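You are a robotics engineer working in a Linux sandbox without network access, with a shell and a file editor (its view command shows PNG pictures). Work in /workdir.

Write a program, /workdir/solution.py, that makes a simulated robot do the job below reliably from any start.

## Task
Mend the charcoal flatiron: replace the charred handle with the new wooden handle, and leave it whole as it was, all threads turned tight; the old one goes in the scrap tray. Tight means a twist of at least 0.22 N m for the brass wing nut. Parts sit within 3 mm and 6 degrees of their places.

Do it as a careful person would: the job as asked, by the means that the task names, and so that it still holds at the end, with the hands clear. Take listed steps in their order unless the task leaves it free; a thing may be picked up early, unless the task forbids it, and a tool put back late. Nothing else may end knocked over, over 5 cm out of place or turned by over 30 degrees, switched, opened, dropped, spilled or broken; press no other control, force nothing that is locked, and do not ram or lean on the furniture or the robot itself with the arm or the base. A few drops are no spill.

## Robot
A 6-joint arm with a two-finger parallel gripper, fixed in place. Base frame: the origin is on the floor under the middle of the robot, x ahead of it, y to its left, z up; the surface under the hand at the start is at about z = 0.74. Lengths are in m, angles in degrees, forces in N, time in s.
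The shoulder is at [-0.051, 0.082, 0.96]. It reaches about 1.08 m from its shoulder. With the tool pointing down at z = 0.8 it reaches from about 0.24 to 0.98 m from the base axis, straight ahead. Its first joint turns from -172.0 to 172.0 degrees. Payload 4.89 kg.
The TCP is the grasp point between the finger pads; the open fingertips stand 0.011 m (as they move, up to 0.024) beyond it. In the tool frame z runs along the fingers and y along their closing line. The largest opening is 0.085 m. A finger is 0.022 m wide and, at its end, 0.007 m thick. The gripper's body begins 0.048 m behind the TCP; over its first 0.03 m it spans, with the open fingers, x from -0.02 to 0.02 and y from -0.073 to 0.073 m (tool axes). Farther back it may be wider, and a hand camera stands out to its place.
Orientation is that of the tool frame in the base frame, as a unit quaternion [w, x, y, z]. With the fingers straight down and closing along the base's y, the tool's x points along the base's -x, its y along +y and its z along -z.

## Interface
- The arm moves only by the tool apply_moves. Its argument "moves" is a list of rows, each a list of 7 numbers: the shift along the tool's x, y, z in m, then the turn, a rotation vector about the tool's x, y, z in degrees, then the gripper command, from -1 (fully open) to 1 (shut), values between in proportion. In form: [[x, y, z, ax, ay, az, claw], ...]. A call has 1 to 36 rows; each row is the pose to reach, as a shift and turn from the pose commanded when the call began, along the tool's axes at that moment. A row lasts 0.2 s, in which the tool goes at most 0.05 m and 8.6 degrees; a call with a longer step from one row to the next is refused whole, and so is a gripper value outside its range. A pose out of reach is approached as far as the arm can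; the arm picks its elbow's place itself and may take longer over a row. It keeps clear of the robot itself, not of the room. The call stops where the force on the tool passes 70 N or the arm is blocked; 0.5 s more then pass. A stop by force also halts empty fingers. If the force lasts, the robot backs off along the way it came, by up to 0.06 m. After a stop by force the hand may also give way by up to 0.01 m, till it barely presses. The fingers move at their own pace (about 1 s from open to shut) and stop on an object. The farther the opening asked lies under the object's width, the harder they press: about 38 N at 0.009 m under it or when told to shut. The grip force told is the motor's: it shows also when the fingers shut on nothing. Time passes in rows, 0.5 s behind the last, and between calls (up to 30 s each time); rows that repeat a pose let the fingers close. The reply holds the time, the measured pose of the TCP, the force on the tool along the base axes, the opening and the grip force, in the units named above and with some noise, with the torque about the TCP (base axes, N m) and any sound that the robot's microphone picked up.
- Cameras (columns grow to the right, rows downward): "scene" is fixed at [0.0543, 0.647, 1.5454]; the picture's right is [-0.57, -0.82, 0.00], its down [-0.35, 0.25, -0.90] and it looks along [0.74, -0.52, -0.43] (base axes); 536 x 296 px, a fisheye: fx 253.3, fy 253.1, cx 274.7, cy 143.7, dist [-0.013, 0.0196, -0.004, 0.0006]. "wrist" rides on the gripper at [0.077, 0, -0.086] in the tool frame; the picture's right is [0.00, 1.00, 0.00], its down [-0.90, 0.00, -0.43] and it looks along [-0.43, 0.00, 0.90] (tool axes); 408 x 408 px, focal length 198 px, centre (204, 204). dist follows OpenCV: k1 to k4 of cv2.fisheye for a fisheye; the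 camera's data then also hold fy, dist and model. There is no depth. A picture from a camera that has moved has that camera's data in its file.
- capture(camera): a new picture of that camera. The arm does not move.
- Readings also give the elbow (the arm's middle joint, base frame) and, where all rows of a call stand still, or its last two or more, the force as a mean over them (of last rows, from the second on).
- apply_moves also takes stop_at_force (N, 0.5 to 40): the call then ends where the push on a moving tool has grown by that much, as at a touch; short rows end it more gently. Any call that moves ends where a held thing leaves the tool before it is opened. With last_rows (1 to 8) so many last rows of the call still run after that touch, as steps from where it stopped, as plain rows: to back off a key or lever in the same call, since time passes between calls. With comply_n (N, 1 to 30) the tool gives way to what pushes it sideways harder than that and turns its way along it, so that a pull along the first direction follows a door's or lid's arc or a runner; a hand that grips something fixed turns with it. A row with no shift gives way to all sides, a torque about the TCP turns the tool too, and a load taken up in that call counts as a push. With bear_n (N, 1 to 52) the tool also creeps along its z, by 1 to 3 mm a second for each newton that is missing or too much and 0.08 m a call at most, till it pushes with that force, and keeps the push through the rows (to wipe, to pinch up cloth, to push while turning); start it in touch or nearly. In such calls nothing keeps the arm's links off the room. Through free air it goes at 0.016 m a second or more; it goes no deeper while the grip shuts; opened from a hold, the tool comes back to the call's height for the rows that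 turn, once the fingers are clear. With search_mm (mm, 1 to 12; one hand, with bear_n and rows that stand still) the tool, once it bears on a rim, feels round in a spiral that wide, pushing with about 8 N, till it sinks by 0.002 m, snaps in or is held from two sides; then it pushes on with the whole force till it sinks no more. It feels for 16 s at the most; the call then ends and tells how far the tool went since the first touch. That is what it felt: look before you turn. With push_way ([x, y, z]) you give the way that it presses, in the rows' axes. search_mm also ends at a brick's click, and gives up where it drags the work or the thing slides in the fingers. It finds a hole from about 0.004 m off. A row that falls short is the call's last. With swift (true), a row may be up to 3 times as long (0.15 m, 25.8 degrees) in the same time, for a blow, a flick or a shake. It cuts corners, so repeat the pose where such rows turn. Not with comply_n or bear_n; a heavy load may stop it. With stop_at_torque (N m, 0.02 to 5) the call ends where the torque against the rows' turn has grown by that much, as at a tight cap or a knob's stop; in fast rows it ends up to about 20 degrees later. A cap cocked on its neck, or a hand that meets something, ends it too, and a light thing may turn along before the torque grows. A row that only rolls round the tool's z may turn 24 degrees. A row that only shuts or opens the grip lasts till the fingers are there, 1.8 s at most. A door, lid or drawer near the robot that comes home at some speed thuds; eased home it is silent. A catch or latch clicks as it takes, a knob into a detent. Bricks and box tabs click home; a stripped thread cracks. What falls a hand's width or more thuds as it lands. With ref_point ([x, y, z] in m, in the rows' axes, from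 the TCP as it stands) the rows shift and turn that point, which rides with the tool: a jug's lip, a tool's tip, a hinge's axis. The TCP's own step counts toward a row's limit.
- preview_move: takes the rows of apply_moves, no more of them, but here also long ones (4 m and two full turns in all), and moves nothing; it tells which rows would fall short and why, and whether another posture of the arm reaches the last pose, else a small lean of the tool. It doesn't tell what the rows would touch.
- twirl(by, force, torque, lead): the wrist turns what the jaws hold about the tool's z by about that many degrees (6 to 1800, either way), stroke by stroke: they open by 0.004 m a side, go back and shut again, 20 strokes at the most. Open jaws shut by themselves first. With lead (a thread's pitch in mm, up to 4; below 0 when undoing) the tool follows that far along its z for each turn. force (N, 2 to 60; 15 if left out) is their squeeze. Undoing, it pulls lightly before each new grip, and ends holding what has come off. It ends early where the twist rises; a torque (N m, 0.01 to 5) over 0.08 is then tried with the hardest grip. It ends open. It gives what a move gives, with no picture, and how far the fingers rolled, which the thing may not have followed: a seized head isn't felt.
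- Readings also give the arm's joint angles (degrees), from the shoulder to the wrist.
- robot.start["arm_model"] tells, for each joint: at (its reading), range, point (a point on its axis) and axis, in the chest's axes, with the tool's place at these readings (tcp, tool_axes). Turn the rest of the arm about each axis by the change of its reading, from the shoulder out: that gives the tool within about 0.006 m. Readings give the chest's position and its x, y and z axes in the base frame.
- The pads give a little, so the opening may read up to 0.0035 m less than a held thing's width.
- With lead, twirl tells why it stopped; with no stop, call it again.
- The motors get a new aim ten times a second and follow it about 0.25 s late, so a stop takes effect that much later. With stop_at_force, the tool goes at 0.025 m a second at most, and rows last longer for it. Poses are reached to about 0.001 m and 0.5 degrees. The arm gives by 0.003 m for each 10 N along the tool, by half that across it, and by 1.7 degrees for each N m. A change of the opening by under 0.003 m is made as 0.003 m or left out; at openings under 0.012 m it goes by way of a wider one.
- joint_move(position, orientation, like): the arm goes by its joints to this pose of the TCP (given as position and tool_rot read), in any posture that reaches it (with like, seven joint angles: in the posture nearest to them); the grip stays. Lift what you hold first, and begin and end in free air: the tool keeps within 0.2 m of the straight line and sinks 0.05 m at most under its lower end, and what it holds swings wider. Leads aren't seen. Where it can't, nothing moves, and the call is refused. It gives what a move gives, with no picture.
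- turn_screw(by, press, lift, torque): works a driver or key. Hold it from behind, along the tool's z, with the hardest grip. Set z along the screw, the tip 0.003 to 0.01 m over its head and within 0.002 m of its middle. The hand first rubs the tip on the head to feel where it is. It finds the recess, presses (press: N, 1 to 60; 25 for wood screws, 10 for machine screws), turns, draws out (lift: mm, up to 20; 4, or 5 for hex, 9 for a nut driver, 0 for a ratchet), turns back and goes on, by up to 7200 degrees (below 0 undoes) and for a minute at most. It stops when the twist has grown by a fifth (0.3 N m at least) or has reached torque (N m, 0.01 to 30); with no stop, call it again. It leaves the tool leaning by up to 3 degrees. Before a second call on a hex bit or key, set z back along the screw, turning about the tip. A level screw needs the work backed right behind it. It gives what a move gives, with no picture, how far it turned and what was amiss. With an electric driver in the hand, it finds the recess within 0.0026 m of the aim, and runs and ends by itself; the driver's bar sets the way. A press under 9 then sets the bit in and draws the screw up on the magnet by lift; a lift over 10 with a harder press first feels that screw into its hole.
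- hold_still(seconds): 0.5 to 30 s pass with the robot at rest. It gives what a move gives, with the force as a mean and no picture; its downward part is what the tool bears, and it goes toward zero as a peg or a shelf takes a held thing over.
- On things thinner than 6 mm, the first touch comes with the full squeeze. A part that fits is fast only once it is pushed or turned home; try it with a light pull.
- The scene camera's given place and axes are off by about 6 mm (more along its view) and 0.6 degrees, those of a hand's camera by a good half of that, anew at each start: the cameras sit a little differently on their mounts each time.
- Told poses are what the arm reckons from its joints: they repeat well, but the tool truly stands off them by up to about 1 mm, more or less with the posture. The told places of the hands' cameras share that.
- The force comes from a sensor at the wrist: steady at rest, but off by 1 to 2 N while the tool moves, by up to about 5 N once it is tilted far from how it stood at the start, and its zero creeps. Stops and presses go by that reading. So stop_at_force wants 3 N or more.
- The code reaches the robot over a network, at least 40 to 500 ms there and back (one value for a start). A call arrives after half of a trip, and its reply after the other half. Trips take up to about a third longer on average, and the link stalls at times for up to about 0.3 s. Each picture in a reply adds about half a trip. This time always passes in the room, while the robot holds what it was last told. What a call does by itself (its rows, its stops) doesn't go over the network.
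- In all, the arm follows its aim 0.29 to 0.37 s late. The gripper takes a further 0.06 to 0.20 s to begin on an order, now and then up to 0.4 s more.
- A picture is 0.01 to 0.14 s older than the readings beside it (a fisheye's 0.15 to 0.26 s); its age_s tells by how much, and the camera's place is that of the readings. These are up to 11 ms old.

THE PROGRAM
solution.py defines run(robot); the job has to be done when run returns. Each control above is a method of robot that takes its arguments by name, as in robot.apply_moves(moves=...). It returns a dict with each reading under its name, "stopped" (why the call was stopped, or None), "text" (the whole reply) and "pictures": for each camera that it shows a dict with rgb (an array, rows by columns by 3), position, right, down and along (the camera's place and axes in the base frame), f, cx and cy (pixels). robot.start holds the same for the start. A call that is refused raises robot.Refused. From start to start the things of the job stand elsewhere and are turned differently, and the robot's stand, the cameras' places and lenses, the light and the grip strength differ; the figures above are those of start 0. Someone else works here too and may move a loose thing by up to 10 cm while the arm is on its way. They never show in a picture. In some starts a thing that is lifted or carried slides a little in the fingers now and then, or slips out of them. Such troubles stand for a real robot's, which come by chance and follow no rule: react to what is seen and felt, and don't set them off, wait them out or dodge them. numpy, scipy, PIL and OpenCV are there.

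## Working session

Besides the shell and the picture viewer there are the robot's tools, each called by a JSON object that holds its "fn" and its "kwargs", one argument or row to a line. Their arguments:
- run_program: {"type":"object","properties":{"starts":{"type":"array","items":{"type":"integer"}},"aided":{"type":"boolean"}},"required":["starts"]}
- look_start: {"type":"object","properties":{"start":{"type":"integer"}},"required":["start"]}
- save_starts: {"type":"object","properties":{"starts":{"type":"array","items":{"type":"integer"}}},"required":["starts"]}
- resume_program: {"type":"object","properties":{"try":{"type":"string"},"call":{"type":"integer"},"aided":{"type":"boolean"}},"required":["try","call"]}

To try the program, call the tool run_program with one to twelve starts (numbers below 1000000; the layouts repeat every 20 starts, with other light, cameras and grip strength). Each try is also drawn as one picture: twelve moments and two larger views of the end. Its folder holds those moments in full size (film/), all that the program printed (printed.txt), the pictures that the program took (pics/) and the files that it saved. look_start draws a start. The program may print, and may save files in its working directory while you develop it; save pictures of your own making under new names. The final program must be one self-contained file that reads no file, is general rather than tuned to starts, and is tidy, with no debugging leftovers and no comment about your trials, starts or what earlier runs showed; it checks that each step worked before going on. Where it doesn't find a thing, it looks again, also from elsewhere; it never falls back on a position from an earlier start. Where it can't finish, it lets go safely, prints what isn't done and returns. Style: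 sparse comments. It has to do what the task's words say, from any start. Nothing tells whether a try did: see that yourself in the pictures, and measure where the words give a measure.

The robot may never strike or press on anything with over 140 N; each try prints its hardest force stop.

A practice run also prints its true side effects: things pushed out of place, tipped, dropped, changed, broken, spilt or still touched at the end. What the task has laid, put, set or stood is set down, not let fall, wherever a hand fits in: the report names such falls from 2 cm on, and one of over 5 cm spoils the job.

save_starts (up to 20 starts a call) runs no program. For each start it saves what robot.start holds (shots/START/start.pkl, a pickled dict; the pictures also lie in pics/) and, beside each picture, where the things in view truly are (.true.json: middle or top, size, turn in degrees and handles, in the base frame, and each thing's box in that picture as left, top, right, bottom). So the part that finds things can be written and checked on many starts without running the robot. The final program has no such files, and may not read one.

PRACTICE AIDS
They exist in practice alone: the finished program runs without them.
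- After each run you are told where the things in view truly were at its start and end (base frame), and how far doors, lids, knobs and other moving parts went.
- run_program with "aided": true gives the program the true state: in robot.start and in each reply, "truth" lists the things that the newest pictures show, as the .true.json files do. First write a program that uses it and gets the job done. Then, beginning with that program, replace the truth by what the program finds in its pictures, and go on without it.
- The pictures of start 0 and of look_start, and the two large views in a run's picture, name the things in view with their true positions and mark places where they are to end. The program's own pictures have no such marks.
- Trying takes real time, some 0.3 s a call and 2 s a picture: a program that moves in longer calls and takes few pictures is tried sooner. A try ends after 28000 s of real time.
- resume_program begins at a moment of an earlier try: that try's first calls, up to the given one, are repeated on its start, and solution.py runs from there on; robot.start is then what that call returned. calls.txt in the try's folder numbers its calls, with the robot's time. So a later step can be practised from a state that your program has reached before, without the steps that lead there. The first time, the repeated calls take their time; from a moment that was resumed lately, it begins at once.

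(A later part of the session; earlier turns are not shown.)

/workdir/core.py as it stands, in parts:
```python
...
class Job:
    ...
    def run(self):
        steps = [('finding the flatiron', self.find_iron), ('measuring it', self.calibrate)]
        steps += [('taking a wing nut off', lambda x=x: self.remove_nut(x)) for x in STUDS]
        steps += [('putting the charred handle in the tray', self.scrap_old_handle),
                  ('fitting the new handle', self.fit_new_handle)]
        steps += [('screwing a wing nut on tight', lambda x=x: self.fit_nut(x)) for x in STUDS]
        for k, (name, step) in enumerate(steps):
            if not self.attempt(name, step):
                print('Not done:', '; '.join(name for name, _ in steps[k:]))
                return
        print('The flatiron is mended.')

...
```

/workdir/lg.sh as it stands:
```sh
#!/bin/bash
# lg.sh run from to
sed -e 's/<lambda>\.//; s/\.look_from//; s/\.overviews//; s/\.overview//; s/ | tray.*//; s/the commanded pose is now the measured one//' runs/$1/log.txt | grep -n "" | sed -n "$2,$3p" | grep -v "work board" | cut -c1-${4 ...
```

```bash
cd /workdir && s=18; n=$(grep -n "fit_new_handle" runs/014_start$s/log.txt | head -1 | cut -d: -f1); ./lg.sh 014_start$s $n $((n+215)) 150 | grep -v -E "p\[0. 0. 0|SHOT|travel.roll|iron flat|survey|s0\.[0-3]|examine.travel" | sed 's/fit_new_handle/fnh/' | head -120
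```

```text
192:      fit new handle p[213.4 682.4 753.2] y125.0 t3.1 s0.88  TRUE d[0.8 1.4 1.5] y124.0 t0
194:      fit new handle p[213.4 682.4 753.2] y125.0 t3.1 s0.88  TRUE d[0.8 1.4 1.5] y124.0 t0
202:      fit new handle p[211.5 682.3 767.7] y123.5 t175.6 s0.90  TRUE d[ 0.2  1.1 -4.6] y124.0 t0
204:#185 t382 fnh.turn_over.take.travel.move p[185.2 722.9 952.3] y123.2 l48.3 j-32 F[ 0.7 -0.2  2.7] M-0.11 o46.8 g0
205:#186 t383 fnh.turn_over.take.travel.move p[185.7 722.3 806.2] y123.5 l48.6 j-33 F[ 0.6 -0.5  2.5] M-0.08 o46.8 g0
207:      fit new handle p[212.9 680.9 769. ] y124.1 t175.6 s0.86  TRUE d[ 1.7 -0.3 -3.3] y124.0 t0
208:#189 t386 fnh.turn_over.take.move p[192.8 711.7 797.9] y124.0 l48.4 j-34 F[ 0.2 -0.4  3.2] M-0.07 o46.8 g0
209:#190 t388 fnh.turn_over.take.move p[206.7 690.6 774.6] y124.2 l48.4 j-35 F[-0.3  0.   3.4] M-0.05 o46.8 g0
210:#191 t390 fnh.turn_over.take.jaws p[207.  690.3 776.1] y124.2 l48.4 j-35 F[-0.3 -0.2  6.3] M-0.18 o28.0 g40
211:#192 t392 fnh.turn_over.move p[207.1 690.2 804. ] y124.0 l48.4 j-35 F[0.  0.  1.3] M-0.1 o28.0 g40
213:      fit new handle p[213.3 681.4 799.6] y124.1 t177.6 s0.92  TRUE d[ 0.   0.8 -0.7] y124.0 t0
214:      held [ 3.8 -0.2 10.9] [ 7.720e+01  1.000e-01 -1.625e+02]
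215:#195 t395 fnh.turn_over.set_down.travel.rise.move p[ 207.6  690.1 1012.4] y124.1 l48.3 j-35 F[ 0.1 -0.9  1.8] M-0.05 o28.0 g40
217:!!!! MISHAP fnh stopped in row 8: the held thing left the tool; 
218:#197 t400 withdraw.jaws p[ 207.6  690.3 1011.7] y-48.3 l48.4 j140 F[ 0.2 -0.5  2.1] M-0.04 o47.2 g0
223:      fit new handle p[272.  541.3 755.1] y134.3 t13.9 s0.75  TRUE d[3.2 2.5 7.1] y-47.0 t169
225:      fit new handle p[272.  541.3 755.1] y134.3 t13.9 s0.75  TRUE d[3.2 2.5 7.1] y-47.0 t169
232:      fit new handle p[271.7 538.5 766.1] y132.5 t169.4 s0.96  TRUE d[ 0.7  0.4 -2. ] y-47.0 t169
234:#209 t418 fnh.turn_over.take.travel.move p[245.4 569.4 951.6] y132.6 l37.2 j-55 F[ 0.6 -0.1  2.6] M-0.09 o47.2 g0
235:#210 t420 fnh.turn_over.take.travel.move p[245.8 569.3 813.5] y132.4 l37.2 j-55 F[0.4 0.2 2.7] M-0.09 o47.2 g0
237:      fit new handle p[272.1 538.  766.6] y132.5 t169.4 s0.92  TRUE d[ 1.1 -0.1 -1.6] y-47.0 t169
238:#213 t422 fnh.turn_over.take.move p[251.9 561.3 801.9] y132.5 l37.1 j-56 F[ 0.3 -0.6  2.8] M-0.05 o47.2 g0
239:#214 t424 fnh.turn_over.take.move p[266.9 546.3 774.3] y132.4 l37.1 j-58 F[ 0.7 -0.1  2.8] M-0.1 o47.2 g0
240:#215 t426 fnh.turn_over.take.jaws p[266.8 546.3 774.5] y132.4 l37.1 j-58 F[ 0.6 -0.3  3. ] M-0.08 o28.0 g40
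241:#216 t428 fnh.turn_over.move p[266.8 546.6 803.8] y132.4 l37.1 j-58 F[ 0.2 -0.6  1.3] M-0.06 o28.0 g40
243:      fit new handle p[273.7 539.1 795.1] y133.1 t172.0 s0.89  TRUE d[ 0.7  0.2 -3.1] y-47.0 t171
244:      held [ 3.  -0.  12.9] [-68.9  -0.8 165.8]
245:#219 t432 fnh.turn_over.set_down.travel.rise.move p[ 266.5  546.3 1012. ] y132.4 l37.1 j-58 F[-0.2 -0.3  1.3] M-0.03 o28.0 g40
247:#221 t436 fnh.turn_over.set_down.travel.move p[ 278.2  607.4 1011.9] y179.7 l44.9 j-143 F[-1.4 -0.3 -2.9] M0.03 o28.0 g40
248:#222 t437 fnh.turn_over.set_down.travel.move p[278.9 607.4 884.3] y179.8 l44.8 j-143 F[-1.5  0.1 -1.7] M0.07 o28.0 g40
249:#223 t439 fnh.turn_over.set_down.move p[278.6 607.5 856.1] y179.8 l44.8 j-143 F[-2.   0.2 -2.8] M0.05 o28.0 g40
250:#224 t442 fnh.turn_over.set_down.touch.move p[278.5 607.5 843.3] y179.8 l44.9 j-143 F[-1.9 -0.3 -1. ] M0.03 o28.0 g40 stopped in row 12
251:#225 t444 fnh.turn_over.set_down.touch.bear.move p[278.6 607.5 843.3] y179.8 l44.9 j-143 F[-1.9 -0.4  1.2] M0.05 o28.0 g40
252:#226 t444 fnh.turn_over.set_down.move p[278.6 607.5 843.3] y179.8 l44.9 j-143 F[-1.8 -0.1  1.1] M0.07 o28.0 g40
253:#227 t446 fnh.turn_over.set_down.jaws p[278.7 607.5 842.5] y179.8 l44.9 j-143 F[-2.  -0.2 -1.3] M0.04 o46.8 g0
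254:#228 t448 fnh.turn_over.set_down.move p[328.4 607.9 892.3] y179.8 l44.9 j-146 F[-2.2 -0.5 -2.9] M0.0 o46.8 g0
255:#229 t449 fnh.turn_over.travel.rise.move p[ 328.1  608.5 1012. ] y179.8 l44.8 j-146 F[-1.2  0.  -3.2] M0.03 o46.8 g0
257:#231 t455 fnh.turn_over.travel.move p[ 188.7  607.6 1011.9] y0.0 l44.9 j78 F[ 1.7 -0.6  3.6] M0.03 o46.8 g0
258:#232 t456 fnh.turn_over.travel.move p[188.6 606.8 899.8] y0.1 l44.9 j78 F[ 1.6 -0.6  3.8] M0.02 o46.8 g0
259:#233 t457 fnh.turn_over.take.travel.rise.move p[188.5 607.1 951.5] y0.2 l44.8 j78 F[ 1.6 -0.4  3. ] M-0.01 o46.8 g0
260:#234 t458 fnh.turn_over.take.travel.move p[209.1 607.5 951.8] y0.0 l45.2 j75 F[ 0.9 -0.3  2.9] M0.01 o46.8 g0
261:#235 t460 fnh.turn_over.take.travel.move p[209.8 606.7 879. ] y0.0 l45.4 j75 F[ 1.3 -0.7  4. ] M0.04 o46.8 g0
263:      fit new handle p[273.4 607.  832.3] y0.0 t90.0 s0.67  TRUE d[ 1.1 -0.  -0.7] y-99.0 t90
264:#238 t462 fnh.turn_over.take.move p[221.6 607.3 868. ] y0.0 l45.3 j74 F[ 1.3 -1.5  4. ] M0.12 o46.8 g0
265:#239 t464 fnh.turn_over.take.move p[246.5 607.  842.7] y0.0 l45.3 j70 F[ 1.6 -0.9  3.3] M0.06 o46.8 g0
266:#240 t466 fnh.turn_over.take.jaws p[246.6 607.1 842.7] y0.0 l45.0 j70 F[ 1.7 -0.8  3.8] M0.07 o28.0 g40
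267:#241 t468 fnh.turn_over.rise.move p[246.6 607.  991. ] y0.1 l44.8 j70 F[1.5 0.1 2. ] M-0.06 o22.0 g40 stopped in row 5: the held thing 
268:!!!! MISHAP fnh stopped in row 5: the held thing left the tool; 
270:#243 t472 withdraw.put_aside.set_down.travel.move p[411.1 589.  952.3] y159.0 l49.3 j-124 F[ 1.3 -0.4  2.4] M0.08 o22.0 g40
271:#244 t474 withdraw.put_aside.set_down.travel.move p[411.9 589.3 810.3] y158.5 l49.8 j-124 F[ 3.5 -1.5  9.3] M0.18 o22.0 g40
272:#245 t475 withdraw.put_aside.set_down.move p[411.3 588.5 785.2] y157.8 l50.5 j-124 F[ 3.2 -2.3 17.6] M0.02 o22.0 g40
273:#246 t476 withdraw.put_aside.set_down.touch.move p[411.3 588.5 785.6] y158.2 l50.0 j-124 F[ 1.9 -0.4  6. ] M0.12 o22.0 g40 stopped in row 4: force
274:#247 t478 withdraw.put_aside.set_down.touch.bear.move p[411.1 588.3 785.5] y158.6 l50.0 j-124 F[ 3.1 -0.   9. ] M0.06 o22.0 g40
275:#248 t480 withdraw.put_aside.set_down.touch.bear.move p[411.1 588.4 785.3] y158.3 l50.0 j-124 F[ 2.1 -0.7 12.4] M0.07 o22.0 g40
276:#249 t481 withdraw.put_aside.set_down.touch.bear.move p[411.2 588.5 785.1] y158.2 l50.0 j-124 F[ 1.3 -1.7 14.2] M0.05 o22.0 g40
277:#250 t482 withdraw.put_aside.set_down.touch.move p[411.3 588.4 785.3] y158.4 l49.8 j-124 F[1.7 0.  5.6] M0.04 o22.0 g40 stopped in row 3: force
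278:#251 t484 withdraw.put_aside.set_down.touch.bear.move p[411.1 588.8 785.3] y158.5 l49.5 j-124 F[ 2.4 -1.4  8.7] M0.02 o22.0 g39
279:#252 t485 withdraw.put_aside.set_down.touch.bear.move p[411.  588.6 785.1] y158.3 l49.8 j-124 F[ 1.5 -1.3 11.7] M0.05 o22.0 g40
280:#253 t487 withdraw.put_aside.set_down.touch.bear.move p[411.  588.4 784.9] y158.1 l50.0 j-124 F[ 1.5 -1.5 14. ] M0.03 o22.0 g39
281:#254 t488 withdraw.put_aside.set_down.touch.move p[410.8 588.4 785.1] y158.3 l49.7 j-124 F[2.2 0.2 4.9] M0.06 o22.0 g40 stopped in row 3: force
282:#255 t490 withdraw.put_aside.set_down.touch.bear.move p[410.8 588.1 785.4] y158.6 l49.4 j-124 F[ 1.7 -0.2  8.4] M0.08 o22.0 g39
283:#256 t491 withdraw.put_aside.set_down.touch.bear.move p[410.6 588.  785.2] y158.6 l49.5 j-124 F[ 1.3 -1.  11.4] M0.05 o22.0 g40
284:#257 t493 withdraw.put_aside.set_down.touch.bear.move p[410.4 588.  785.1] y158.2 l49.8 j-124 F[ 1.1 -1.4 13.5] M0.06 o22.0 g40
285:#258 t494 withdraw.put_aside.set_down.touch.move p[410.5 587.8 785.2] y158.3 l49.3 j-124 F[2.6 0.  5. ] M0.08 o22.0 g40 stopped in row 3: force
286:#259 t496 withdraw.put_aside.set_down.touch.bear.move p[410.5 588.4 785.3] y159.1 l49.5 j-124 F[ 1.5 -2.3  7.9] M0.13 o22.0 g40
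287:#260 t497 withdraw.put_aside.set_down.touch.bear.move p[410.4 588.2 785.2] y158.8 l49.7 j-124 F[ 1.7 -2.   9.6] M0.12 o22.0 g40
288:#261 t499 withdraw.put_aside.set_down.touch.bear.move p[410.6 588.1 785. ] y158.8 l49.7 j-124 F[ 0.1 -3.5 13.6] M0.16 o22.0 g40
289:#262 t500 withdraw.put_aside.set_down.touch.move p[410.4 587.9 785.1] y159.0 l49.6 j-124 F[1.6 0.2 4.6] M0.12 o22.0 g40 stopped in row 4: force
290:#263 t502 withdraw.put_aside.set_down.touch.bear.move p[411.  587.8 785.1] y159.0 l49.2 j-124 F[ 0.6 -1.7  8.1] M0.1 o22.0 g40
291:#264 t503 withdraw.put_aside.set_down.touch.bear.move p[410.9 587.6 785. ] y158.8 l49.4 j-124 F[ 1.2 -1.   9.6] M0.07 o22.0 g39
292:#265 t505 withdraw.put_aside.set_down.touch.bear.move p[410.6 587.7 784.6] y158.6 l49.6 j-124 F[ 1.2 -2.8 13.6] M0.08 o22.0 g40
293:#266 t506 withdraw.put_aside.set_down.touch.move p[410.6 587.7 784.8] y158.9 l49.4 j-124 F[1.5 0.5 5.1] M0.07 o22.0 g40 stopped in row 3: force
294:#267 t508 withdraw.put_aside.set_down.touch.bear.move p[410.7 588.2 784.9] y158.4 l49.7 j-124 F[ 0.8 -2.2  7.6] M0.07 o22.0 g40
295:#268 t509 withdraw.put_aside.set_down.touch.bear.move p[410.6 587.9 784.7] y158.3 l49.9 j-124 F[ 1.1 -2.2 11. ] M0.08 o22.0 g40
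296:#269 t511 withdraw.put_aside.set_down.touch.bear.move p[410.6 587.6 784.5] y158.2 l50.0 j-124 F[ 1.2 -2.6 13.3] M0.09 o22.0 g40
297:#270 t512 withdraw.put_aside.set_down.touch.move p[410.5 587.7 784.6] y158.3 l49.8 j-124 F[ 1.6 -0.1  4.4] M0.1 o22.0 g40 stopped in row 4: force
298:#271 t514 withdraw.put_aside.set_down.touch.bear.move p[410.6 587.7 784.6] y158.3 l49.6 j-124 F[ 1.8 -0.7  8. ] M0.1 o22.0 g40
299:#272 t515 withdraw.put_aside.set_down.touch.bear.move p[410.6 587.6 784.6] y158.3 l49.6 j-124 F[ 1.5 -1.   9.9] M0.05 o22.0 g40
300:#273 t517 withdraw.put_aside.set_down.touch.bear.move p[410.6 587.5 784.4] y157.9 l49.9 j-124 F[ 1.4 -1.6 13.8] M0.07 o22.0 g40
301:#274 t518 withdraw.put_aside.set_down.touch.move p[410.5 587.5 784.5] y158.2 l49.6 j-124 F[1.5 0.3 4.8] M0.11 o22.0 g40 stopped in row 4: force
302:#275 t520 withdraw.put_aside.set_down.touch.bear.move p[410.5 587.6 784.6] y158.5 l49.3 j-124 F[1.4 0.1 8. ] M0.06 o22.0 g40
303:#276 t521 withdraw.put_aside.set_down.touch.bear.move p[410.3 587.4 784.4] y158.4 l49.5 j-124 F[ 1.  -1.1 11.1] M0.06 o22.0 g39
304:#277 t523 withdraw.put_aside.set_down.touch.bear.move p[410.1 587.3 784.3] y158.2 l49.7 j-124 F[ 0.9 -1.3 13.3] M0.05 o22.0 g40
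305:#278 t524 withdraw.put_aside.set_down.touch.move p[410.2 587.5 784.6] y158.5 l49.4 j-124 F[1.6 0.2 4.6] M0.13 o22.0 g40 stopped in row 3: force
306:#279 t526 withdraw.put_aside.set_down.touch.bear.move p[410.4 587.5 784.5] y158.4 l49.5 j-124 F[-0.2 -2.   7.6] M0.13 o22.0 g39
307:#280 t527 withdraw.put_aside.set_down.touch.bear.move p[410.5 587.4 784.5] y158.9 l49.5 j-124 F[-0.3 -2.6 11.2] M0.15 o22.0 g40
308:#281 t529 withdraw.put_aside.set_down.touch.bear.move p[410.4 587.3 784.4] y158.6 l49.7 j-124 F[ 1.  -2.1 13.2] M0.17 o22.0 g40
309:#282 t530 withdraw.put_aside.set_down.touch.move p[410.3 587.3 784.4] y158.6 l49.7 j-124 F[ 1.5 -0.5  3.8] M0.15 o22.0 g40 stopped in row 3: force
310:#283 t532 withdraw.put_aside.set_down.touch.bear.move p[410.7 587.6 784.7] y159.1 l49.2 j-124 F[ 0.4 -1.3  7.8] M0.13 o22.0 g39
311:#284 t533 withdraw.put_aside.set_down.touch.bear.move p[410.4 587.4 784.5] y159.0 l49.4 j-124 F[ 0.7 -1.6  9. ] M0.15 o22.0 g40
312:#285 t535 withdraw.put_aside.set_down.touch.bear.move p[410.5 587.3 784.4] y158.7 l49.6 j-124 F[-0.8 -3.2 12.9] M0.15 o22.0 g40
313:#286 t536 withdraw.put_aside.set_down.touch.move p[411.1 587.6 784.6] y158.6 l49.7 j-124 F[ 0.  -0.3  3.8] M0.07 o22.0 g40 stopped in row 3: force
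314:#287 t538 withdraw.put_aside.set_down.touch.bear.move p[410.9 587.5 784.7] y158.9 l49.3 j-124 F[ 0.1 -1.3  7.8] M0.11 o22.0 g40
315:#288 t539 withdraw.put_aside.set_down.touch.bear.move p[411.2 587.4 784.6] y158.8 l49.5 j-124 F[-0.8 -2.6 11.2] M0.1 o22.0 g40
316:#289 t541 withdraw.put_aside.set_down.touch.bear.move p[410.8 587.3 784.4] y158.6 l49.7 j-124 F[-0.2 -2.5 13. ] M0.08 o22.0 g40
317:#290 t542 withdraw.put_aside.set_down.touch.move p[411.5 588.1 785.3] y158.9 l49.4 j-124 F[ 1.2 -2.6  5.7] M0.17 o22.0 g40 stopped in row 3: force
318:#291 t543 withdraw.put_aside.set_down.touch.bear.move p[410.9 587.6 784.8] y158.7 l49.4 j-124 F[ 0.8 -2.4  7.7] M0.2 o22.0 g41
319:#292 t545 withdraw.put_aside.set_down.touch.bear.move p[411.4 587.7 784.7] y158.5 l49.7 j-124 F[ 0.6 -3.6 11.5] M0.17 o22.0 g40
320:#293 t546 withdraw.put_aside.set_down.touch.bear.move p[410.6 588.2 784.6] y158.3 l49.8 j-124 F[ 0.8 -4.5 14.4] M0.15 o22.0 g40
321:#294 t548 withdraw.put_aside.set_down.touch.move p[410.6 587.8 784.7] y158.6 l49.6 j-124 F[ 1.4 -0.2  5. ] M0.1 o22.0 g40 stopped in row 3: force
322:#295 t549 withdraw.put_aside.set_down.touch.bear.move p[410.8 587.9 784.7] y158.8 l49.3 j-124 F[ 0.4 -1.   8.7] M0.08 o22.0 g40
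323:#296 t551 withdraw.put_aside.set_down.touch.bear.move p[411.4 587.9 784.7] y158.7 l49.4 j-124 F[-0.2 -1.9 10.5] M0.1 o22.0 g40
324:#297 t552 withdraw.put_aside.set_down.touch.bear.move p[411.1 587.7 784.5] y158.4 l49.7 j-124 F[ 0.8 -2.  14. ] M0.12 o22.0 g40
325:#298 t554 withdraw.put_aside.set_down.touch.move p[410.6 587.9 784.8] y158.6 l49.4 j-124 F[ 0.8 -0.5  5.6] M0.1 o22.0 g40 stopped in row 3: force
326:#299 t555 withdraw.put_aside.set_down.touch.bear.move p[410.5 588.6 785. ] y158.9 l49.1 j-124 F[ 0.4 -2.1  8.6] M0.08 o22.0 g41
327:#300 t557 withdraw.put_aside.set_down.touch.bear.move p[411.  588.5 784.9] y158.6 l49.4 j-124 F[-0.2 -3.2 12.1] M0.1 o22.0 g40
328:#301 t558 withdraw.put_aside.set_down.touch.bear.move p[410.7 588.2 784.7] y158.5 l49.5 j-124 F[ 0.3 -3.  13.9] M0.1 o22.0 g40
329:#302 t560 withdraw.put_aside.set_down.touch.move p[410.3 588.7 784.8] y158.4 l49.4 j-124 F[ 0.5 -1.4  4.5] M0.08 o22.0 g40 stopped in row 3: force
330:#303 t561 withdraw.put_aside.set_down.touch.bear.move p[411.3 589.3 785.1] y158.8 l49.1 j-124 F[ 0.7 -2.   8.7] M0.09 o22.0 g40
331:#304 t563 withdraw.put_aside.set_down.touch.bear.move p[411.  589.  784.9] y158.5 l49.4 j-124 F[ 0.9 -2.2 11.8] M0.09 o22.0 g40
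332:#305 t564 withdraw.put_aside.set_down.touch.bear.move p[411.3 589.  784.8] y158.4 l49.4 j-124 F[-0.2 -3.1 14. ] M0.07 o22.0 g40
333:#306 t566 withdraw.put_aside.set_down.touch.move p[410.8 588.8 784.8] y158.7 l49.2 j-124 F[1.5 0.2 4.9] M0.08 o22.0 g39 stopped in row 4: force
334:#307 t567 withdraw.put_aside.set_down.touch.bear.move p[411.1 588.8 784.8] y158.4 l49.4 j-124 F[ 1.2 -1.1  7.8] M0.11 o22.0 g40
335:#308 t569 withdraw.put_aside.set_down.touch.bear.move p[410.7 588.5 784.9] y158.3 l49.6 j-124 F[ 1.1 -1.3  9.4] M0.09 o22.0 g40
336:#309 t570 withdraw.put_aside.set_down.touch.bear.move p[410.9 588.3 784.8] y158.5 l49.8 j-124 F[ 0.9 -2.2 13.2] M0.11 o22.0 g40
337:#310 t572 withdraw.put_aside.set_down.touch.move p[410.8 588.3 784.9] y158.7 l49.4 j-124 F[1.4 0.1 4.6] M0.09 o22.0 g40 stopped in row 4: force
338:#311 t573 withdraw.put_aside.set_down.touch.bear.move p[411.  588.1 784.9] y158.8 l49.3 j-124 F[ 0.6 -1.   7.9] M0.14 o22.0 g40
339:#312 t575 withdraw.put_aside.set_down.touch.bear.move p[410.7 587.9 784.8] y158.6 l49.6 j-124 F[ 0.3 -1.7  9.4] M0.1 o22.0 g39
340:#313 t576 withdraw.put_aside.set_down.touch.bear.move p[410.9 587.8 784.6] y158.4 l49.7 j-124 F[-0.8 -3.1 13.4] M0.15 o22.0 g40
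341:#314 t578 withdraw.put_aside.set_down.touch.move p[410.6 587.7 784.7] y158.6 l49.6 j-124 F[ 0.9 -0.5  4.3] M0.15 o22.0 g40 stopped in row 4: force
```

```bash
cd /workdir && s=8; n=$(grep -n "fit_new_handle" runs/014_start$s/log.txt | head -1 | cut -d: -f1); ./lg.sh 014_start$s $n $((n+150)) 160 | grep -v -E "p\[0. 0. 0|SHOT|travel.roll|iron flat|survey|s0\.[0-2]|examine.travel|rise" | sed 's/fit_new_handle/fnh/' | head -64; echo; grep -n -E "MISHAP|left the tool|heard" runs/014_start{18,6,2}/log.txt | cut -c1-60,120-220 | head -20; grep -n -E "stroke|tighten|start_nut" runs/014_start6/log.txt | sed -n 27,75p | sed 's/<lambda>.fit_nut.//' | cut -c1-130
```

```text
192:      fit new handle p[611.2  56.2 752.2] y33.4 t1.6 s0.76  TRUE d[14.5 12.1  0.5] y39.0 t11
194:      fit new handle p[611.2  56.2 752.2] y33.4 t1.6 s0.76  TRUE d[14.5 12.1  0.5] y39.0 t11
201:      fit new handle p[605.7  65.9 774.9] y36.4 t110.6 s0.63  TRUE d[14.1 13.9  9.2] y39.0 t11
202:#182 t443 fnh.find_handle.travel.move p[ 615.5  175.8 1040.4] y0.2 l0.2 j4 F[-0.3 -0.3 -0.2] M-0.01 o85.1 g0
204:      fit new handle p[596.9  47.  753.9] y40.3 t10.5 s0.90  TRUE d[-0.8  1.3  2. ] y39.0 t11
209:#185 t447 fnh.find_handle.travel.move p[ 755.3  225.9 1039.7] y0.1 l0.0 j7 F[0.4 0.8 0.4] M-0.01 o85.1 g0
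211:      fit new handle p[598.   48.3 753.9] y39.7 t11.7 s0.96  TRUE d[0.8 2.2 2. ] y39.0 t11
215:#188 t452 fnh.find_handle.travel.move p[ 727.   504.9 1040.1] y0.0 l0.3 j28 F[0.9 0.  0.4] M-0.01 o85.1 g0
219:#191 t457 fnh.find_handle.travel.move p[ 614.   575.5 1039.8] y0.0 l0.3 j36 F[ 0.4 -0.1 -0.2] M0.0 o85.1 g0
223:#194 t461 fnh.find_handle.travel.move p[ 474.2  475.6 1039.6] y0.1 l0.2 j37 F[0.9 0.2 0.1] M-0.01 o85.1 g0
225:      fit new handle p[657.4  92.7 756. ] y38.2 t7.1 s0.56  TRUE d[60.5 47.5  4.2] y39.0 t11
232:      fit new handle p[645.5  98.3 771. ] y36.3 t97.0 s0.39  TRUE d[54.6 46.   7.7] y39.0 t11
233:#203 t478 fnh.find_handle.travel.move p[ 475.4  225.4 1039.8] y0.2 l0.0 j12 F[0.7 0.1 0. ] M-0.01 o85.1 g0
235:      fit new handle p[597.5  45.7 750.8] y36.5 t3.3 s0.88  TRUE d[ 0.3  1.2 -1. ] y39.0 t11
239:!!!! MISHAP fnh the new handle is not in sight
240:#206 t482 withdraw.jaws p[ 475.   225.3 1039.7] y0.1 l0.2 j12 F[ 0.3 -0.2  0.7] M-0.01 o85.1 g0
244:      fit new handle p[596.8  45.9 752.1] y39.1 t6.5 s0.94  TRUE d[-1.3  1.5  0.3] y39.0 t11
246:      fit new handle p[596.8  45.9 752.1] y39.1 t6.5 s0.94  TRUE d[-1.3  1.5  0.3] y39.0 t11
253:      fit new handle p[596.7  46.3 752.1] y39.7 t12.4 s0.93  TRUE d[-0.7  0.1  0.2] y39.0 t11
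255:#217 t504 fnh.take_handle.take.travel.move p[588.2  36.8 951.3] y40.0 l9.7 j-54 F[-0.1 -0.4  0. ] M0.0 o47.3 g0
256:#218 t506 fnh.take_handle.take.travel.move p[588.6  36.8 826.1] y40.0 l9.4 j-54 F[-0.2 -0.6  0.4] M0.01 o47.3 g0
258:      fit new handle p[598.   46.5 751.7] y39.3 t12.4 s0.85  TRUE d[ 0.6  0.3 -0.3] y39.0 t11
259:#221 t509 fnh.take_handle.take.move p[590.7  39.2 812.1] y39.3 l9.5 j-53 F[ 0.  -0.2  0.5] M0.01 o47.3 g0
260:#222 t512 fnh.take_handle.take.move p[595.8  42.8 777.4] y39.3 l9.5 j-52 F[ 0.1 -0.4  1.2] M0.01 o47.3 g0
261:#223 t514 fnh.take_handle.take.jaws p[595.8  42.8 777.5] y39.3 l9.5 j-52 F[ 0.  -0.7  1.3] M0.02 o29.1 g42
262:#224 t517 fnh.take_handle.move p[595.7  42.6 806.9] y39.3 l9.5 j-52 F[-0.2  0.3 -0.6] M-0.02 o29.1 g41
265:#227 t525 fnh.travel.move p[643.9 374.6 951. ] y-90.2 l0.2 j112 F[ 0.5 -0.4 -0.3] M-0.01 o29.1 g42
266:#228 t527 fnh.travel.move p[643.4 376.1 932.5] y-90.2 l0.2 j112 F[ 0.3 -0.4 -0.9] M0.0 o29.1 g42
268:      fit new handle p[642.6 376.7 904.9] y-90.4 t1.7 s0.79  TRUE d[-0.4  0.4 -1.9] y-90.0 t8
269:      fit new handle p[642.6 376.8 904.8] y-90.4 t1.9 s0.80  TRUE d[-0.4  0.4 -1.9] y-90.0 t8
270:      held [ 0.7 -0.7 27.6] [   0.4 -178.3    0. ]
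272:#231 t530 fnh.move p[645.2 375.6 927.1] y-89.7 l0.2 j111 F[ 0.5  0.1 -0.2] M0.0 o29.1 g41
273:#232 t535 fnh.touch.move p[645.3 375.9 896.8] y-89.9 l0.5 j112 F[-0.8  0.2  6.3] M0.02 o28.0 g41 stopped in row 19: force
274:#233 t536 fnh.move p[645.3 376.  896.8] y-89.9 l0.6 j112 F[0.4 0.1 0.8] M0.02 o28.0 g42
275:#234 t539 fnh.jaws p[645.3 376.  896.8] y-89.9 l0.6 j112 F[0.4 0.2 0.8] M0.02 o46.8 g0
282:      fit new handle p[645.5 376.2 871.2] y-90.1 t0.3 s0.93  TRUE d[ 0.5  0.2 -0.5] y-90.0 t0
287:#246 t557 fit_nut.look_at_stud.travel.move p[645.1 445.  951.1] y-0.0 l0.6 j27 F[0.3 0.  0.3] M0.01 o47.3 g0
288:#247 t558 fit_nut.look_at_stud.travel.move p[645.2 444.6 941.7] y-0.0 l0.5 j27 F[0.2 0.2 0.6] M0.01 o47.3 g0
297:#254 t570 fit_nut.find_nut.travel.move p[554.9 275.5 952.3] y24.8 l0.2 j-9 F[0.4 0.2 0.2] M0.01 o47.3 g0
298:#255 t571 fit_nut.find_nut.travel.move p[555.  275.  840.8] y24.8 l0.3 j-9 F[0.2 0.  0.1] M0.0 o47.3 g0
300:      fit wing nut p[554.1 274.  751.7] y89.1 t0.0 s0.85  TRUE d[ 0.1  0.  -0.4] y90.0 t0
302:#259 t577 fit_nut.take.travel.move p[554.2 274.7 951.6] y-1.0 l0.0 j16 F[0.4 0.3 0.3] M-0.01 o47.3 g0
303:#260 t579 fit_nut.take.travel.move p[553.9 273.9 830. ] y-1.0 l0.2 j16 F[0.3 0.  0.1] M0.01 o47.3 g0
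306:!!!! MISHAP fit_nut the wing nut has moved
307:#263 t583 withdraw.jaws p[553.9 273.9 830.3] y-1.0 l0.0 j16 F[0.1 0.1 0.1] M0.01 o47.3 g0
313:#268 t592 fit_nut.look_at_stud.travel.move p[644.2 444.9 951. ] y0.0 l0.1 j27 F[ 0.4 -0.4  0.3] M0.01 o47.3 g0
314:#269 t593 fit_nut.look_at_stud.travel.move p[644.2 444.5 942. ] y0.0 l0.2 j27 F[ 0.2  0.  -0.2] M0.0 o47.3 g0
324:#277 t607 fit_nut.find_nut.travel.move p[614.9 226.5 952. ] y170.1 l0.1 j-161 F[0.4 0.4 0. ] M0.0 o47.3 g0
325:#278 t609 fit_nut.find_nut.travel.move p[614.9 226.5 840.2] y170.1 l0.3 j-161 F[ 0.6  0.3 -0.1] M0.0 o47.3 g0
327:      fit wing nut p[615.6 223.4 751.7] y76.6 t0.0 s0.86  TRUE d[ 0.6  0.4 -0.4] y77.0 t0
328:#281 t612 fit_nut.take.travel.move p[615.1 222.9 830.3] y166.8 l0.3 j-158 F[ 0.3  0.1 -0.2] M0.01 o47.3 g0
330:      fit wing nut p[615.5 223.3 751.7] y76.8 t0.0 s0.81  TRUE d[ 0.5  0.3 -0.4] y77.0 t0
331:#284 t616 fit_nut.take.move p[615.7 222.7 824.2] y167.4 l2.1 j-159 F[-5.4 -1.7 18.9] M0.25 o47.6 g2
332:#285 t617 fit_nut.take.move p[615.7 223.  823.3] y167.5 l3.0 j-159 F[ 0.1  0.3 -0.4] M-0.01 o47.3 g0 stopped in row 3: force
333:#286 t618 fit_nut.take.move p[616.  223.  830.1] y167.3 l2.6 j-159 F[ 0.5 -0.3  0.1] M-0.01 o47.3 g0
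334:!!!! MISHAP fit_nut the fingers met something beside the wing nut
335:#287 t620 withdraw.jaws p[616. 223. 830.] y167.3 l2.6 j-159 F[ 0.3 -0.3 -0.1] M-0.01 o47.3 g0

runs/014_start18/log.txt:216:#196 t398 fit_new_handle.turn_o.4 j140 F[ 0.5 -0.5  2.1] M-0.08 o0.0 g12 heard: thud stopped in row 8: the held thing left the tool;
runs/014_start18/log.txt:217:!!!! MISHAP fit_new_handle stopose is now the measured one
runs/014_start18/log.txt:267:#241 t468 fit_new_handle.turn_o 2. ] M-0.06 o22.0 g40 stopped in row 5: the held thing left the tool; the commanded pose is now the 
runs/014_start18/log.txt:268:!!!! MISHAP fit_new_handle stopose is now the measured one
runs/014_start18/log.txt:1418:!!!! MISHAP fit_nut no loose w
runs/014_start18/log.txt:1464:!!!! MISHAP fit_nut no loose w
runs/014_start18/log.txt:1511:!!!! MISHAP fit_nut no loose w
runs/014_start18/log.txt:1557:!!!! MISHAP fit_nut no loose w
runs/014_start18/log.txt:1603:!!!! MISHAP fit_nut no loose w
runs/014_start18/log.txt:1649:!!!! MISHAP fit_nut no loose w
runs/014_start18/log.txt:1695:!!!! MISHAP fit_nut no loose w
runs/014_start2/log.txt:264:!!!! MISHAP fit_nut no loose win
runs/014_start2/log.txt:297:!!!! MISHAP fit_nut no loose win
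runs/014_start2/log.txt:330:!!!! MISHAP fit_nut no loose win
runs/014_start2/log.txt:363:!!!! MISHAP fit_nut no loose win
runs/014_start2/log.txt:396:!!!! MISHAP fit_nut no loose win
runs/014_start2/log.txt:429:!!!! MISHAP fit_nut no loose win
runs/014_start2/log.txt:462:!!!! MISHAP fit_nut no loose win
267:#235 t482 start_nut.travel.rise.move p[555.1 273.2 952. ] y1.1 l0.5 j14 F[ 0.  -0.1  0.5] M0.02 o35.6 g31
268:#236 t484 start_nut.travel.move p[644.9 445.1 951.5] y28.2 l0.2 j-2 F[-0.2  0.2  0.6] M0.02 o35.6 g32
269:#237 t485 start_nut.travel.move p[645.4 444.8 935. ] y28.1 l0.1 j-1 F[0.  0.4 0.9] M0.02 o35.6 g31
270:#239 SHOT 33 start_nut.look_at_held.look
274:#240 t488 start_nut.move p[646.1 443.6 928.7] y28.6 l0.2 j-2 F[0.  0.1 0.7] M0.01 o35.6 g31
275:#241 t490 start_nut.touch.move p[646.  443.9 922.1] y28.6 l0.1 j-2 F[-0.3  0.2  1.5] M0.02 o35.6 g31 stopped in row 9: force
276:#242 t492 start_nut.touch.bear.move p[646.  443.8 922.1] y28.6 l0.1 j-2 F[-0.2  0.4  4. ] M0.03 o35.6 g32
277:#243 t494 start_nut.touch.bear.move p[646.  443.8 922.1] y28.6 l0.1 j-2 F[-0.9  0.1  7.9] M0.04 o35.6 g32
278:#244 t499 start_nut p[645.3 443.2 921.6] y-121.2 l0.2 j148 F[-1.9 -0.4  5.5] M0.05 o35.6 g31
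279:#245 t500 start_nut.bear.move p[645.3 443.2 921.6] y-121.3 l0.1 j148 F[-0.1  0.2  3.6] M0.04 o35.6 g32
280:#246 t502 start_nut.bear.move p[645.3 443.2 921.7] y-121.3 l0.0 j148 F[0.6 0.4 1.3] M0.04 o35.6 g31
281:#247 t504 start_nut.bear.move p[645.3 443.2 921.7] y-121.3 l0.2 j148 F[ 0.7  0.4 -4.2] M0.04 o35.6 g32
282:#248 t505 start_nut.move p[645.3 443.2 921.6] y-121.3 l0.1 j148 F[-0.3 -0.2  2.3] M0.04 o35.6 g32
283:#249 t512 stroke p[645.4 443.4 921.5] y-121.8 l0.3 j149 F[-0.5 -3.   0.9] M0.06 o35.6 g30
284:#250 t519 stroke p[645.2 443.6 920.4] y-121.7 l0.3 j148 F[-0.1  0.5  0.6] M0.0 o35.6 g36
285:#251 t526 stroke p[645.3 443.5 921.3] y-121.8 l0.1 j148 F[-0.2  0.5  1. ] M0.0 o35.6 g30
286:#252 t534 stroke p[645.5 443.9 921.4] y-121.6 l0.2 j148 F[-0.   0.3  1.4] M0.0 o35.6 g30
287:#253 t540 stroke p[645.4 443.7 919.8] y-121.7 l0.1 j148 F[-0.3  0.4  1. ] M-0.01 o35.6 g36
288:#254 t547 stroke p[645.6 443.9 918.9] y-121.8 l0.1 j148 F[0.5 0.3 0.8] M0.01 o35.6 g29
289:#255 t554 stroke p[645.4 443.5 918.9] y-121.9 l0.2 j148 F[-0.1  0.2  0.3] M-0.02 o35.6 g30
290:#256 t561 stroke p[645.5 443.9 917.9] y-121.8 l0.3 j148 F[0.4 0.6 0.5] M0.01 o35.6 g36
291:#257 t568 stroke p[645.4 443.7 917.8] y-121.8 l0.1 j148 F[-0.3 -0.   0.4] M0.0 o35.6 g30
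292:#258 t574 stroke p[645.6 443.8 917.1] y-121.8 l0.1 j148 F[0.  0.1 0.6] M0.0 o35.6 g36
293:#259 t581 stroke p[645.6 443.5 916.1] y-111.9 l0.3 j139 F[-0.4  0.   0.5] M-0.01 o35.6 g29
294:#260 t583 tighten.let_go_and_look.jaws p[645.8 443.7 916.8] y-111.9 l0.3 j139 F[-0.1  0.1  0.5] M0.02 o47.6 g0
295:#261 t584 tighten.let_go_and_look.move p[645.5 443.7 931.2] y-111.9 l0.3 j139 F[ 0.2  0.2 -0.1] M0.01 o47.6 g0
296:#263 SHOT 34 tighten.let_go_and_look.look
299:#264 t592 tighten.stroke p[645.6 443.7 917. ] y147.7 l0.0 j-121 F[0.1 0.3 0.2] M0.02 o14.8 g37
300:#265 t593 tighten.roll p[645.6 443.7 917. ] y127.7 l0.0 j-101 F[-0.3  0.1  0.3] M-0.01 o14.8 g37
301:#266 t595 tighten.roll p[645.6 443.6 917.5] y107.4 l0.1 j-81 F[-0.5 -0.4  2.5] M0.0 o14.3 g37
302:#267 t596 tighten.roll p[645.6 443.6 917.9] y87.9 l0.1 j-61 F[ 0.  -0.2  2.8] M0.22 o13.2 g37
303:#268 t598 tighten.roll p[645.6 443.7 917.9] y81.2 l0.1 j-55 F[-0.3 -0.3  3.3] M0.3 o13.7 g36
304:#269 t599 tighten.roll p[645.6 443.7 917.9] y74.4 l0.1 j-48 F[0.  0.1 3.7] M0.39 o13.7 g36
305:#270 t600 tighten.roll p[645.6 443.7 917.9] y67.4 l0.2 j-41 F[ 0.6 -0.   3.2] M0.48 o13.7 g37
339:#300 t643 start_nut.travel.rise.move p[555.8 201.3 951.9] y1.7 l0.2 j6 F[-0.2 -0.3 -0.3] M0.01 o35.6 g30
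340:#301 t645 start_nut.travel.move p[645.9 308.3 951.8] y28.1 l0.1 j-12 F[-0.1  0.   0.2] M0.01 o35.6 g30
341:#302 t646 start_nut.travel.move p[645.6 307.5 934.8] y28.0 l0.1 j-12 F[ 0.3 -0.4  0.3] M0.02 o35.6 g30
342:#304 SHOT 41 start_nut.look_at_held.look
346:#305 t648 start_nut.move p[645.5 307.5 927.3] y28.0 l0.1 j-12 F[0.2 0.  1.4] M0.03 o35.6 g30
347:#306 t651 start_nut.touch.move p[645.4 307.7 921.9] y28.0 l0.1 j-12 F[ 0.3 -0.3  1.5] M0.02 o35.6 g30 stopped in row 9: force
348:#307 t653 start_nut.touch.bear.move p[645.4 307.7 921.9] y28.0 l0.1 j-12 F[-0.  -0.4  3.6] M0.02 o35.6 g30
349:#308 t658 start_nut p[645.8 308.1 921.5] y-122.2 l0.1 j138 F[0.2 0.2 3.3] M0.05 o35.6 g30
350:#309 t659 start_nut.bear.move p[645.8 308.1 921.5] y-122.1 l0.1 j138 F[0.3 0.6 0.8] M-0.01 o35.6 g30
351:#310 t661 start_nut.bear.move p[645.8 308.1 921.5] y-122.1 l0.1 j138 F[ 0.3  0.5 -4.8] M-0.01 o35.6 g30
352:#311 t662 start_nut.move p[645.8 308.1 921.5] y-122.1 l0.1 j138 F[-0.5  0.  -0.3] M-0.01 o35.6 g30
353:#312 t669 stroke p[645.4 307.6 921.1] y-121.8 l0.3 j138 F[-0.3 -0.   0.7] M0.0 o35.6 g29
354:#313 t677 stroke p[645.4 307.8 920.3] y-121.8 l0.2 j138 F[-0.1 -0.   0.5] M0.0 o35.6 g36
355:#314 t685 stroke p[645.5 307.3 921.4] y-122.0 l0.2 j138 F[-0.3 -0.2  0.9] M-0.01 o35.6 g30
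356:#315 t692 stroke p[645.7 308.  919.7] y-121.9 l0.1 j138 F[-0.  -0.3  0.6] M0.01 o35.6 g36
```

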